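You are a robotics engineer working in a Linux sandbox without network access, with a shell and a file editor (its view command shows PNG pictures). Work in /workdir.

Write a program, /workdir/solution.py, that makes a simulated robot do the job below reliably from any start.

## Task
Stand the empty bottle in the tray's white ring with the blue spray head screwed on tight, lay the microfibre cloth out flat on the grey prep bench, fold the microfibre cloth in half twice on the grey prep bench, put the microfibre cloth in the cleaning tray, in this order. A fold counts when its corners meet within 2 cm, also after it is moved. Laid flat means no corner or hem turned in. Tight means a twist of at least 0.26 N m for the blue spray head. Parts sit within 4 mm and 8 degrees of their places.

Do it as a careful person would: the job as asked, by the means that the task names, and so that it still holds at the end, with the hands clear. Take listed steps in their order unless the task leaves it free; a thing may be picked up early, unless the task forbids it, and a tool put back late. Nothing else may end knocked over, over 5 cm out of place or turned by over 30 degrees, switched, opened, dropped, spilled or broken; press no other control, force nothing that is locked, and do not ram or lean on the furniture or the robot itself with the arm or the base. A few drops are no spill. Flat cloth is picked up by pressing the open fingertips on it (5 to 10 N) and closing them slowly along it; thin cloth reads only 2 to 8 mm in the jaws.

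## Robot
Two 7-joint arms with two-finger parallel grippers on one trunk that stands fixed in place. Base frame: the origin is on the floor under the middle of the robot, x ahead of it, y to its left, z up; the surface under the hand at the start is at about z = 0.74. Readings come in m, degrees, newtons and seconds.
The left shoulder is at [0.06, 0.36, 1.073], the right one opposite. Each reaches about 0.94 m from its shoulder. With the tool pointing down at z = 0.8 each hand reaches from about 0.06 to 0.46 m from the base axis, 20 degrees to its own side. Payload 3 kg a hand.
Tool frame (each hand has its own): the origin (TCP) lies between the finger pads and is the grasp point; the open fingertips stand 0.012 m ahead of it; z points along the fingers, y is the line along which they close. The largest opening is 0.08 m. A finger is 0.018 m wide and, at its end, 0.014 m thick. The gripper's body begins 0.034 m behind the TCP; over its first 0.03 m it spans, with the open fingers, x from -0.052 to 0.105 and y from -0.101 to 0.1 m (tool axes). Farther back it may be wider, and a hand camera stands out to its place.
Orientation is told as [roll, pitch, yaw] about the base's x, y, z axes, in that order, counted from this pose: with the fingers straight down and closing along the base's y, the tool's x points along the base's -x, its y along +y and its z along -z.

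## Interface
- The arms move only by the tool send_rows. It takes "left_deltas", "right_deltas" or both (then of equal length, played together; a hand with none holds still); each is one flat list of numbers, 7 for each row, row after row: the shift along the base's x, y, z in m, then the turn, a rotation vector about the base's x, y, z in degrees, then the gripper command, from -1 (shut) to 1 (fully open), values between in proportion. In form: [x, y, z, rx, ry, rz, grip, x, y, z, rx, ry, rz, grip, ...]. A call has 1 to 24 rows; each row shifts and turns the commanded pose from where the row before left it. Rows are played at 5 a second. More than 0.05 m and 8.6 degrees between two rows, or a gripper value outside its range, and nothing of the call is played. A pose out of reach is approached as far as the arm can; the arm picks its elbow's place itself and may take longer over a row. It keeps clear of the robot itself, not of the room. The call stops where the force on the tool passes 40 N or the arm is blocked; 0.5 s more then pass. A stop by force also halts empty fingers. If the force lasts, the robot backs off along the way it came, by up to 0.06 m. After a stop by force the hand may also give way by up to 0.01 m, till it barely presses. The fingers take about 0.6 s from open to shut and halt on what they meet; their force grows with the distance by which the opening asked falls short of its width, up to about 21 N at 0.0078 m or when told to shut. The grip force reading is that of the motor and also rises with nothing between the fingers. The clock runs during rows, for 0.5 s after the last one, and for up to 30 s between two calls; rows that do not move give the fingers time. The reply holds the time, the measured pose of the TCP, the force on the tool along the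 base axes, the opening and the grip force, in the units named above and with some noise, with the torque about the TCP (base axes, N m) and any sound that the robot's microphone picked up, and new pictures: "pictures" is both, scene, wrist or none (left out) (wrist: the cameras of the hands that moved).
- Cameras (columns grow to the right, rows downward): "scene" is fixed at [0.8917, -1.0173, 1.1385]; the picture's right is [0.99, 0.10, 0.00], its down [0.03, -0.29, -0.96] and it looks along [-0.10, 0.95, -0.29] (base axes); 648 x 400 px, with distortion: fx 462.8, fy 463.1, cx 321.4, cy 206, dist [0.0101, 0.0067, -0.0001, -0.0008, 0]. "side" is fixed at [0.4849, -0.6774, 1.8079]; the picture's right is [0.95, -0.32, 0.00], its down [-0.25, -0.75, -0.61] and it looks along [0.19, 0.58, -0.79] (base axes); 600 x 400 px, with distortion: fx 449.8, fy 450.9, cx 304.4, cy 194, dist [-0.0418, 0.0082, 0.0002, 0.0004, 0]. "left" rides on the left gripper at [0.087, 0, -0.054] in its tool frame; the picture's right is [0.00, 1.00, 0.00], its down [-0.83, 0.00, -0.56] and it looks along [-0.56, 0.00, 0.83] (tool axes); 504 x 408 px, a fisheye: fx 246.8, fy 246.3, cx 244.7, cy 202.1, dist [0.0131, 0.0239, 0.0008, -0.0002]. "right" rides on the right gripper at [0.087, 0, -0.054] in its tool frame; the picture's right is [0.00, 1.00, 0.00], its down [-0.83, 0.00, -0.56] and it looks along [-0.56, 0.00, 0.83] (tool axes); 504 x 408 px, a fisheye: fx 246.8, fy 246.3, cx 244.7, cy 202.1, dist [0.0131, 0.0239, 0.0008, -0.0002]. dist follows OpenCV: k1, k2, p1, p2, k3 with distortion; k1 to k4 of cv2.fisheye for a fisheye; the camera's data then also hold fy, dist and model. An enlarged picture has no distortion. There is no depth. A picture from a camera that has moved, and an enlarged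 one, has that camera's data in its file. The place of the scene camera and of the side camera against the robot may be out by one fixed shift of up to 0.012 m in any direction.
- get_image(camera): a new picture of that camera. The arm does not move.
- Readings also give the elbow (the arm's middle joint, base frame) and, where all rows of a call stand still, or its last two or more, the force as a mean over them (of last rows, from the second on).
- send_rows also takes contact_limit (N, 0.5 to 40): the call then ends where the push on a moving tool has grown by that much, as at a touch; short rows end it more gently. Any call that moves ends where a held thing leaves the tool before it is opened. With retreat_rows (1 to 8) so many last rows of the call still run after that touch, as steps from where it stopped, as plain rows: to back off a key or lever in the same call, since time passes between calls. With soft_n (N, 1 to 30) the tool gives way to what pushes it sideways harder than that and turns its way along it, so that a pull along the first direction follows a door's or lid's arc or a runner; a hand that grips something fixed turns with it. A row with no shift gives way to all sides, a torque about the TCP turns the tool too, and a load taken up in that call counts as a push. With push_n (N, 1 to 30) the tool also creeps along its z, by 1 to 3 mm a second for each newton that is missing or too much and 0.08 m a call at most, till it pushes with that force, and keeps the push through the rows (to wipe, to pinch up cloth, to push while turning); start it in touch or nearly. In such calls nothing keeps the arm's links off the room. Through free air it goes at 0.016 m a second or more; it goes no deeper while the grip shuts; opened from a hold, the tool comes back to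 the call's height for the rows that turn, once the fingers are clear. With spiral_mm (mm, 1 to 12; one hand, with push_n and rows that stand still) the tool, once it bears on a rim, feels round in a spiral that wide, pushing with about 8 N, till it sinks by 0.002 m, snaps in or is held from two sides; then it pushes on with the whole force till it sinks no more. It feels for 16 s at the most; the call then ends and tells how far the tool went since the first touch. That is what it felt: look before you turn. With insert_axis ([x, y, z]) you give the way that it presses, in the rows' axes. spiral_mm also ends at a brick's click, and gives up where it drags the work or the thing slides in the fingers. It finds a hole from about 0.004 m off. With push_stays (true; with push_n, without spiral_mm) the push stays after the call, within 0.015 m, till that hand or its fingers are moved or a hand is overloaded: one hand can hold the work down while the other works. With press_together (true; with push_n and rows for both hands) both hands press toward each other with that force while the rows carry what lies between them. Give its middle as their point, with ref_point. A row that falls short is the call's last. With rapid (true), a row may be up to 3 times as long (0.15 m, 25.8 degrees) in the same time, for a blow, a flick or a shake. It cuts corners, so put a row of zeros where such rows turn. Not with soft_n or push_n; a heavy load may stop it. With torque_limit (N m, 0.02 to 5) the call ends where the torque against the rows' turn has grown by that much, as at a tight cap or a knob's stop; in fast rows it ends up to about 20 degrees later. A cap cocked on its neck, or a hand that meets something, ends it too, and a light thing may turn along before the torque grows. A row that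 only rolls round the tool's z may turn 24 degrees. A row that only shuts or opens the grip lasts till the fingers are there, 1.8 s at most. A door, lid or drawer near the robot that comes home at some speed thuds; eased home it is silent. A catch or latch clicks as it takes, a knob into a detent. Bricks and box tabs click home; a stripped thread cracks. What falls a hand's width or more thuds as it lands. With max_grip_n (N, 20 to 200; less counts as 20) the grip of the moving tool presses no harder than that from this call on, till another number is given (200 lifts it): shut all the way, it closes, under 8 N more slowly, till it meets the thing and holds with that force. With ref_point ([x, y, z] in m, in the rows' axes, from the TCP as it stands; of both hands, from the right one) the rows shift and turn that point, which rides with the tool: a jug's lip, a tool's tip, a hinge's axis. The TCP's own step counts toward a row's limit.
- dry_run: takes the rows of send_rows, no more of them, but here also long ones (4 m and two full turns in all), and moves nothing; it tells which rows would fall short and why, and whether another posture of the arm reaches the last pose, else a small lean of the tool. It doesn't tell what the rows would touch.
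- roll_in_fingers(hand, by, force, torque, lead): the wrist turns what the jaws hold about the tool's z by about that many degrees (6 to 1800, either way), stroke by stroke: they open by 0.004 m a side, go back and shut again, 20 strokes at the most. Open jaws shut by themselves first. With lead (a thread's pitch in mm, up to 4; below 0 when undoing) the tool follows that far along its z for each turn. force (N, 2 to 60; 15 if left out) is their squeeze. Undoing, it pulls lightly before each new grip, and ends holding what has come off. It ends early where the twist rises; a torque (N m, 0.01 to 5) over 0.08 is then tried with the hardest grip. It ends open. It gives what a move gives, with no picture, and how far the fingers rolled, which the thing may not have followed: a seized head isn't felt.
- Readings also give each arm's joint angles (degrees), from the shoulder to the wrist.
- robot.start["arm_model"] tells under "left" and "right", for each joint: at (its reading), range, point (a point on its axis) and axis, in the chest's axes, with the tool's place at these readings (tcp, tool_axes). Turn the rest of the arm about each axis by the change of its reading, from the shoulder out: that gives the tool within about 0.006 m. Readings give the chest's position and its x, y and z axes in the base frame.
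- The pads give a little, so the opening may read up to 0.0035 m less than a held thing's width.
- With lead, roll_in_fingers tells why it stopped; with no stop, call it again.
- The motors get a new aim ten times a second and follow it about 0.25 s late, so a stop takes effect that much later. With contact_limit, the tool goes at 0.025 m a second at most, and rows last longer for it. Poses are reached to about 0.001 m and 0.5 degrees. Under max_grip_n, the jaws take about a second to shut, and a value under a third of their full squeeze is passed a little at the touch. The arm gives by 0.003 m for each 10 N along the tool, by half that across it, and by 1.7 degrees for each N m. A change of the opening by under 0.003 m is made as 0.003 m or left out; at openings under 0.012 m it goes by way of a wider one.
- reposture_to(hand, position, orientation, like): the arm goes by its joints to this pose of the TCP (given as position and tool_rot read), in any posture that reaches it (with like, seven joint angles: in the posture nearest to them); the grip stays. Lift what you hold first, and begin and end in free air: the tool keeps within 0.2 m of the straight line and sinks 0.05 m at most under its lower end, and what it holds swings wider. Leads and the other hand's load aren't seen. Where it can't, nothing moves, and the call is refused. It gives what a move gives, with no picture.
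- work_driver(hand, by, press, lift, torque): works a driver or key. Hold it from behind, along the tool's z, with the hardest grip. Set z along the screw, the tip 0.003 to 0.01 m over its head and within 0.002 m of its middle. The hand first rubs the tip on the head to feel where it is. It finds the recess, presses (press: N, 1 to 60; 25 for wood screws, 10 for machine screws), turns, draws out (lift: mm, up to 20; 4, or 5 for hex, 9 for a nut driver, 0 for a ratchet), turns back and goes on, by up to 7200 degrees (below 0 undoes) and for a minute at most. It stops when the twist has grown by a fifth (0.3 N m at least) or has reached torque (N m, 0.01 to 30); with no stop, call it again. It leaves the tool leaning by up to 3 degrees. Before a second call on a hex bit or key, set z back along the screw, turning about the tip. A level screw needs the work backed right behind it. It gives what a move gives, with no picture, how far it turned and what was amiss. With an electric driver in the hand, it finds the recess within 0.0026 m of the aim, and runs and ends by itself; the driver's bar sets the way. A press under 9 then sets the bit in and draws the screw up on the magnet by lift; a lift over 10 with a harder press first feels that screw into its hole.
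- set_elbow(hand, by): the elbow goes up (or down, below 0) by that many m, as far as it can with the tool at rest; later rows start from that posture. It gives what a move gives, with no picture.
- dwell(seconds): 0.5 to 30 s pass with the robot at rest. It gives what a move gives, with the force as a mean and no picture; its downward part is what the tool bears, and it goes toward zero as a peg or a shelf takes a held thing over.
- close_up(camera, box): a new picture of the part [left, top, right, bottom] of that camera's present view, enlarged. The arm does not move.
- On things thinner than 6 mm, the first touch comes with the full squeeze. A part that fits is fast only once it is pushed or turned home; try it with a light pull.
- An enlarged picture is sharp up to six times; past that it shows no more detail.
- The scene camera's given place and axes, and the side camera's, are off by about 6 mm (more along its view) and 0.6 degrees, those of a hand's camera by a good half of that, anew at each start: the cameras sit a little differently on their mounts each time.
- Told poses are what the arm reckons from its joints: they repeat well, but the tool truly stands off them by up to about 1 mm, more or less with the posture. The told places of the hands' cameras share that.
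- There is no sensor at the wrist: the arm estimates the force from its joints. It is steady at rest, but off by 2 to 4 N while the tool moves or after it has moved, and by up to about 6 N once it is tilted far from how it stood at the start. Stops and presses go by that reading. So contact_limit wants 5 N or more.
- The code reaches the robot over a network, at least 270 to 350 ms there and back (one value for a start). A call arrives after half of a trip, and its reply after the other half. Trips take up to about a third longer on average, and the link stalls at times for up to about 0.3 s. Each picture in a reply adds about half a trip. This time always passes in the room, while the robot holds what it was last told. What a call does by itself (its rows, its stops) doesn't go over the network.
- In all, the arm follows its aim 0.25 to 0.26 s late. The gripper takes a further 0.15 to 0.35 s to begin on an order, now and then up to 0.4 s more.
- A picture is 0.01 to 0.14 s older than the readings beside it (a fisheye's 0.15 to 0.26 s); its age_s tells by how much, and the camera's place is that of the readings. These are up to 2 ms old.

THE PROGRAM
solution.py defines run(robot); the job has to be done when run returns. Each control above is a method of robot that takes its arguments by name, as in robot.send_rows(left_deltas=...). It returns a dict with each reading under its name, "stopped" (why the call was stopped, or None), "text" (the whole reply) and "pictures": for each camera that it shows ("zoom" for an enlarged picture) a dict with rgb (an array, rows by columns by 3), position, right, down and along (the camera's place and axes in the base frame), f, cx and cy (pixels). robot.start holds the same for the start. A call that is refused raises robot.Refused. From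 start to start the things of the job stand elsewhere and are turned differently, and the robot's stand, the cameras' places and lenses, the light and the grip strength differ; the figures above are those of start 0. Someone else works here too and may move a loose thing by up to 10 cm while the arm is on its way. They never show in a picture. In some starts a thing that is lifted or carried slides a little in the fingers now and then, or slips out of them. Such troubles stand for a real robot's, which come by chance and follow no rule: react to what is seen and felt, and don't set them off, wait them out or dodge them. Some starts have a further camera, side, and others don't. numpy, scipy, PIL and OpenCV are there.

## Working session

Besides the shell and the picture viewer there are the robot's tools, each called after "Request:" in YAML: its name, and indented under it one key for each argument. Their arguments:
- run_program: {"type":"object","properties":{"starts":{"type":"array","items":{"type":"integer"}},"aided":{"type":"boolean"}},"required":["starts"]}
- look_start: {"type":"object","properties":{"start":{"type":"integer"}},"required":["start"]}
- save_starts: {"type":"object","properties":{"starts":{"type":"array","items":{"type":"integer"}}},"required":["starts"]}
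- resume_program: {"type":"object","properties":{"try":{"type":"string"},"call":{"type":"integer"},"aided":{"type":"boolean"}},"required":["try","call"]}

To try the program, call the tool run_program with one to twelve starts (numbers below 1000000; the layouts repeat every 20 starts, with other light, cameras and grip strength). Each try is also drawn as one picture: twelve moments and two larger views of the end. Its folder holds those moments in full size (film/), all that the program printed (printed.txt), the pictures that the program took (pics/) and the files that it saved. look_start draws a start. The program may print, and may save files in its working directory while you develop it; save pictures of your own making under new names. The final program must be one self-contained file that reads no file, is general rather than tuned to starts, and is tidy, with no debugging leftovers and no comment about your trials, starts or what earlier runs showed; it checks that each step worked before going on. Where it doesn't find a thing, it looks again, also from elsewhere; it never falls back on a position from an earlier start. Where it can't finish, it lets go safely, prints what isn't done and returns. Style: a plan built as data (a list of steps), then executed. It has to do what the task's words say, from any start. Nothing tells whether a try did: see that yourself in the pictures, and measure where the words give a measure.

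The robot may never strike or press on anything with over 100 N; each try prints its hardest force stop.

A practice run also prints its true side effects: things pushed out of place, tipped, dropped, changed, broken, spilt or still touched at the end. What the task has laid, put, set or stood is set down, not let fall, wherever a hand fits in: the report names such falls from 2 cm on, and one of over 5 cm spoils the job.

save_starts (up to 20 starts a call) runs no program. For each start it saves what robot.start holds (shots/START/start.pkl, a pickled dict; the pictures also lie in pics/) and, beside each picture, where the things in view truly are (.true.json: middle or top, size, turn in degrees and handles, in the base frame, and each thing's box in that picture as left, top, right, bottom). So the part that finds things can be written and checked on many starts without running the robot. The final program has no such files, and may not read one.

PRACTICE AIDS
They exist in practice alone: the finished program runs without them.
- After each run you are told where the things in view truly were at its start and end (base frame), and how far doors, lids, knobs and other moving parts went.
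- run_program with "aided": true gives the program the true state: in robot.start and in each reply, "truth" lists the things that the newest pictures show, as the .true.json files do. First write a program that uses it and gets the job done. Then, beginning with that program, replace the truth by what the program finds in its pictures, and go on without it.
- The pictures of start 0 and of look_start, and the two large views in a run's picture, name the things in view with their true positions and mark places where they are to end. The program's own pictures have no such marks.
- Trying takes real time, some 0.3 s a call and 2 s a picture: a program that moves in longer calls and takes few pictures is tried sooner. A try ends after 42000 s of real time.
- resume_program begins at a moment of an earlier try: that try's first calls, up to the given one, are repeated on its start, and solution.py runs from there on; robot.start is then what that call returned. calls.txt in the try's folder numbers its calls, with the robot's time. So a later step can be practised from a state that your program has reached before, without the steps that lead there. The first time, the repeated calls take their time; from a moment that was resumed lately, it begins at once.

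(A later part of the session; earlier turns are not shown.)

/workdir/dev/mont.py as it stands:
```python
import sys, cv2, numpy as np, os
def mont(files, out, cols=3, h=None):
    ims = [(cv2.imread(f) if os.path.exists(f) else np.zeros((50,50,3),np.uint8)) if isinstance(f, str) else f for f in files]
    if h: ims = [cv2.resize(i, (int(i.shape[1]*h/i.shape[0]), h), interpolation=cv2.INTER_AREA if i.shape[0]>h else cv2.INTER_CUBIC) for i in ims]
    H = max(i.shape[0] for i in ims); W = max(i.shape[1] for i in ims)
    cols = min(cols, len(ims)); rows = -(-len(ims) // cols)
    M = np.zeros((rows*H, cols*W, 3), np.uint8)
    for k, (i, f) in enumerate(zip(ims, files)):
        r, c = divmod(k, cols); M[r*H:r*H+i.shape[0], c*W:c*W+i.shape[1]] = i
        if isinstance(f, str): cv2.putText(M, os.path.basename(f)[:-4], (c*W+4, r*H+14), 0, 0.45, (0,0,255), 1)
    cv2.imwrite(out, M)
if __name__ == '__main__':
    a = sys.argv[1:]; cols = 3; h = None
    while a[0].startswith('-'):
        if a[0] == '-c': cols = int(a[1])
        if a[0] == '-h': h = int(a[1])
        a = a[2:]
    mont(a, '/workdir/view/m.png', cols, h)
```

View /workdir/view/m.png

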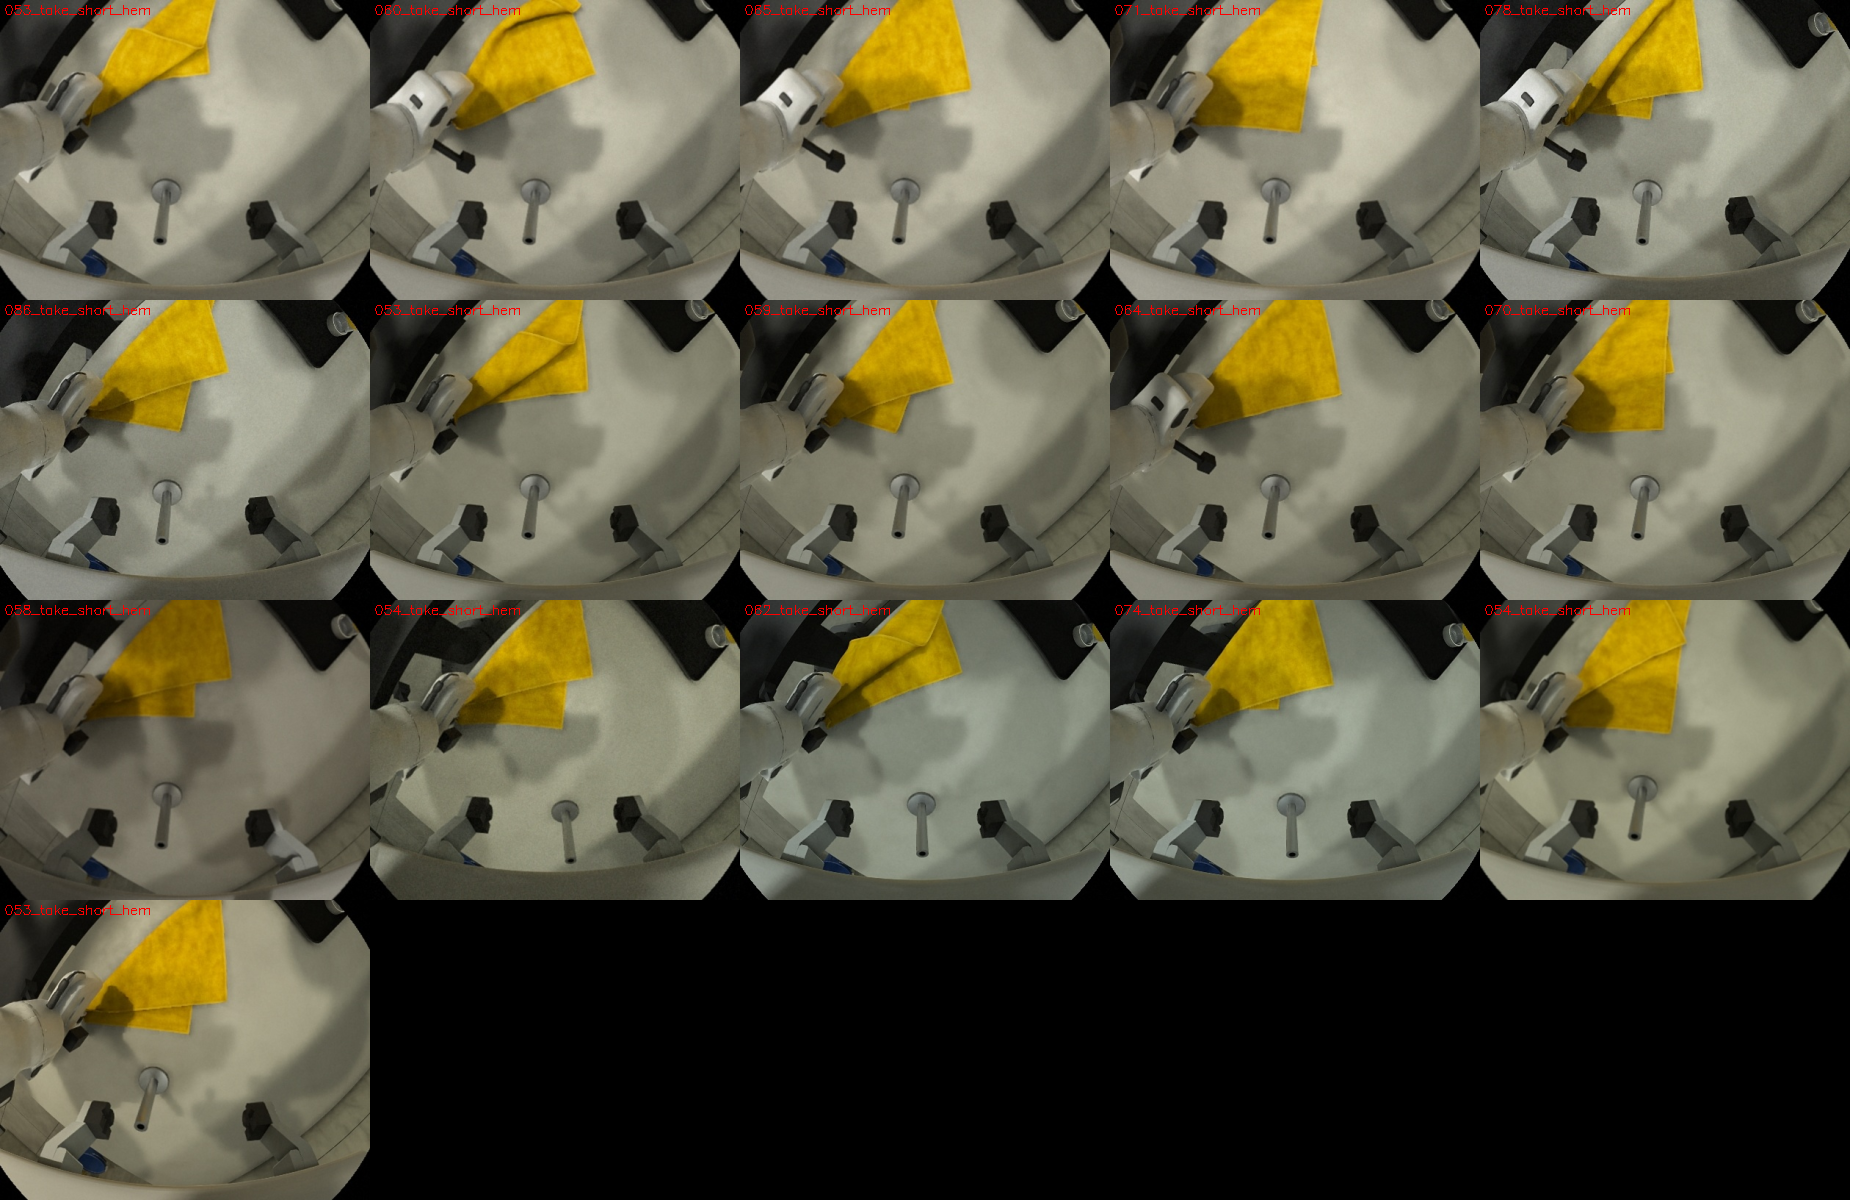

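```bash
cd /workdir && grep -n . runs/031_start140/calls.txt | sed -n '125,175p' | cut -c1-110; cat dev/resume.py | sed -n 1,22p >/dev/null; cat dev/q/a3.py.taken
```

```text
125:125 249.5 s send_rows
126:126 250.8 s set_elbow
127:127 254.1 s send_rows
128:128 254.5 s get_image
129:129 257.6 s send_rows
130:130 258.0 s get_image
131:131 260.8 s send_rows
132:132 264.1 s send_rows
133:133 266.9 s send_rows
134:134 268.7 s send_rows
135:135 270.4 s send_rows
136:136 274.4 s send_rows
137:137 277.1 s send_rows
138:138 281.3 s send_rows
139:139 281.6 s get_image
140:140 283.7 s set_elbow
141:141 287.8 s send_rows
142:142 288.1 s get_image
143:143 288.6 s get_image
144:144 291.6 s send_rows
145:145 295.1 s send_rows
146:146 297.6 s send_rows
147:147 298.0 s get_image
148:148 298.5 s get_image
149:149 300.7 s send_rows
150:150 303.4 s send_rows
151:151 307.7 s send_rows
152:152 308.0 s get_image
153:153 311.5 s send_rows
154:154 311.8 s get_image
155:155 314.7 s send_rows
156:156 323.7 s send_rows
157:157 326.1 s send_rows
158:158 326.5 s get_image
159:159 329.0 s send_rows
160:160 331.7 s send_rows
161:161 334.7 s send_rows
162:162 335.1 s get_image
163:163 337.8 s send_rows
164:164 340.2 s send_rows
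165:165 341.7 s send_rows
166:166 342.0 s get_image
167:167 345.5 s send_rows
168:168 345.8 s get_image
169:169 349.8 s send_rows
170:170 350.1 s get_image
171:171 353.0 s send_rows
172:172 357.2 s send_rows
173:173 361.9 s send_rows
174:174 364.5 s send_rows
175:175 367.8 s send_rows
FOLD_SHIFT=0.0
def experiment(job):
    fold_once(job); _rel(job,'f1'); c=_corners(job); m=job.cloth.middle
    aw=job.cloth.away; ac=job.cloth.across
    _pat(job,'left',[c[3]-0.02*aw-0.008*ac],-88,0.757); _side(job,m); _rel(job,'patL')
    _pat(job,'left',[c[0]-0.085*aw+0.01*ac, c[0]-0.035*aw+0.01*ac],-88,0.757); job.body.move(left=To(job.body.place('left')+[0,0.1,0.05])); _side(job,m); _rel(job,'patR')
    _pat(job,'left',[c[0]-0.15*aw+k*ac for k in (0.02,0.075,0.13,0.185,0.235)],2,0.757,clear=0.03); job.body.move(left=To(job.body.place('left')+[0,0.05,0.08])); _side(job,m); _rel(job,'patloop')
```

```bash
cd /workdir && for s in 136 138 139 140 141 142; do awk '/^== fold the cloth in half again/{f=1} f&&/PIC.*see_tip/{n++; if(n<=2) print $3}' runs/031_start$s/log.txt | sed "s|^|runs/031_start$s/|; s|$|.jpg|"; done > /tmp/l; python dev/mont.py -c 4 $(cat /tmp/l)
```

```text
(no output)
```

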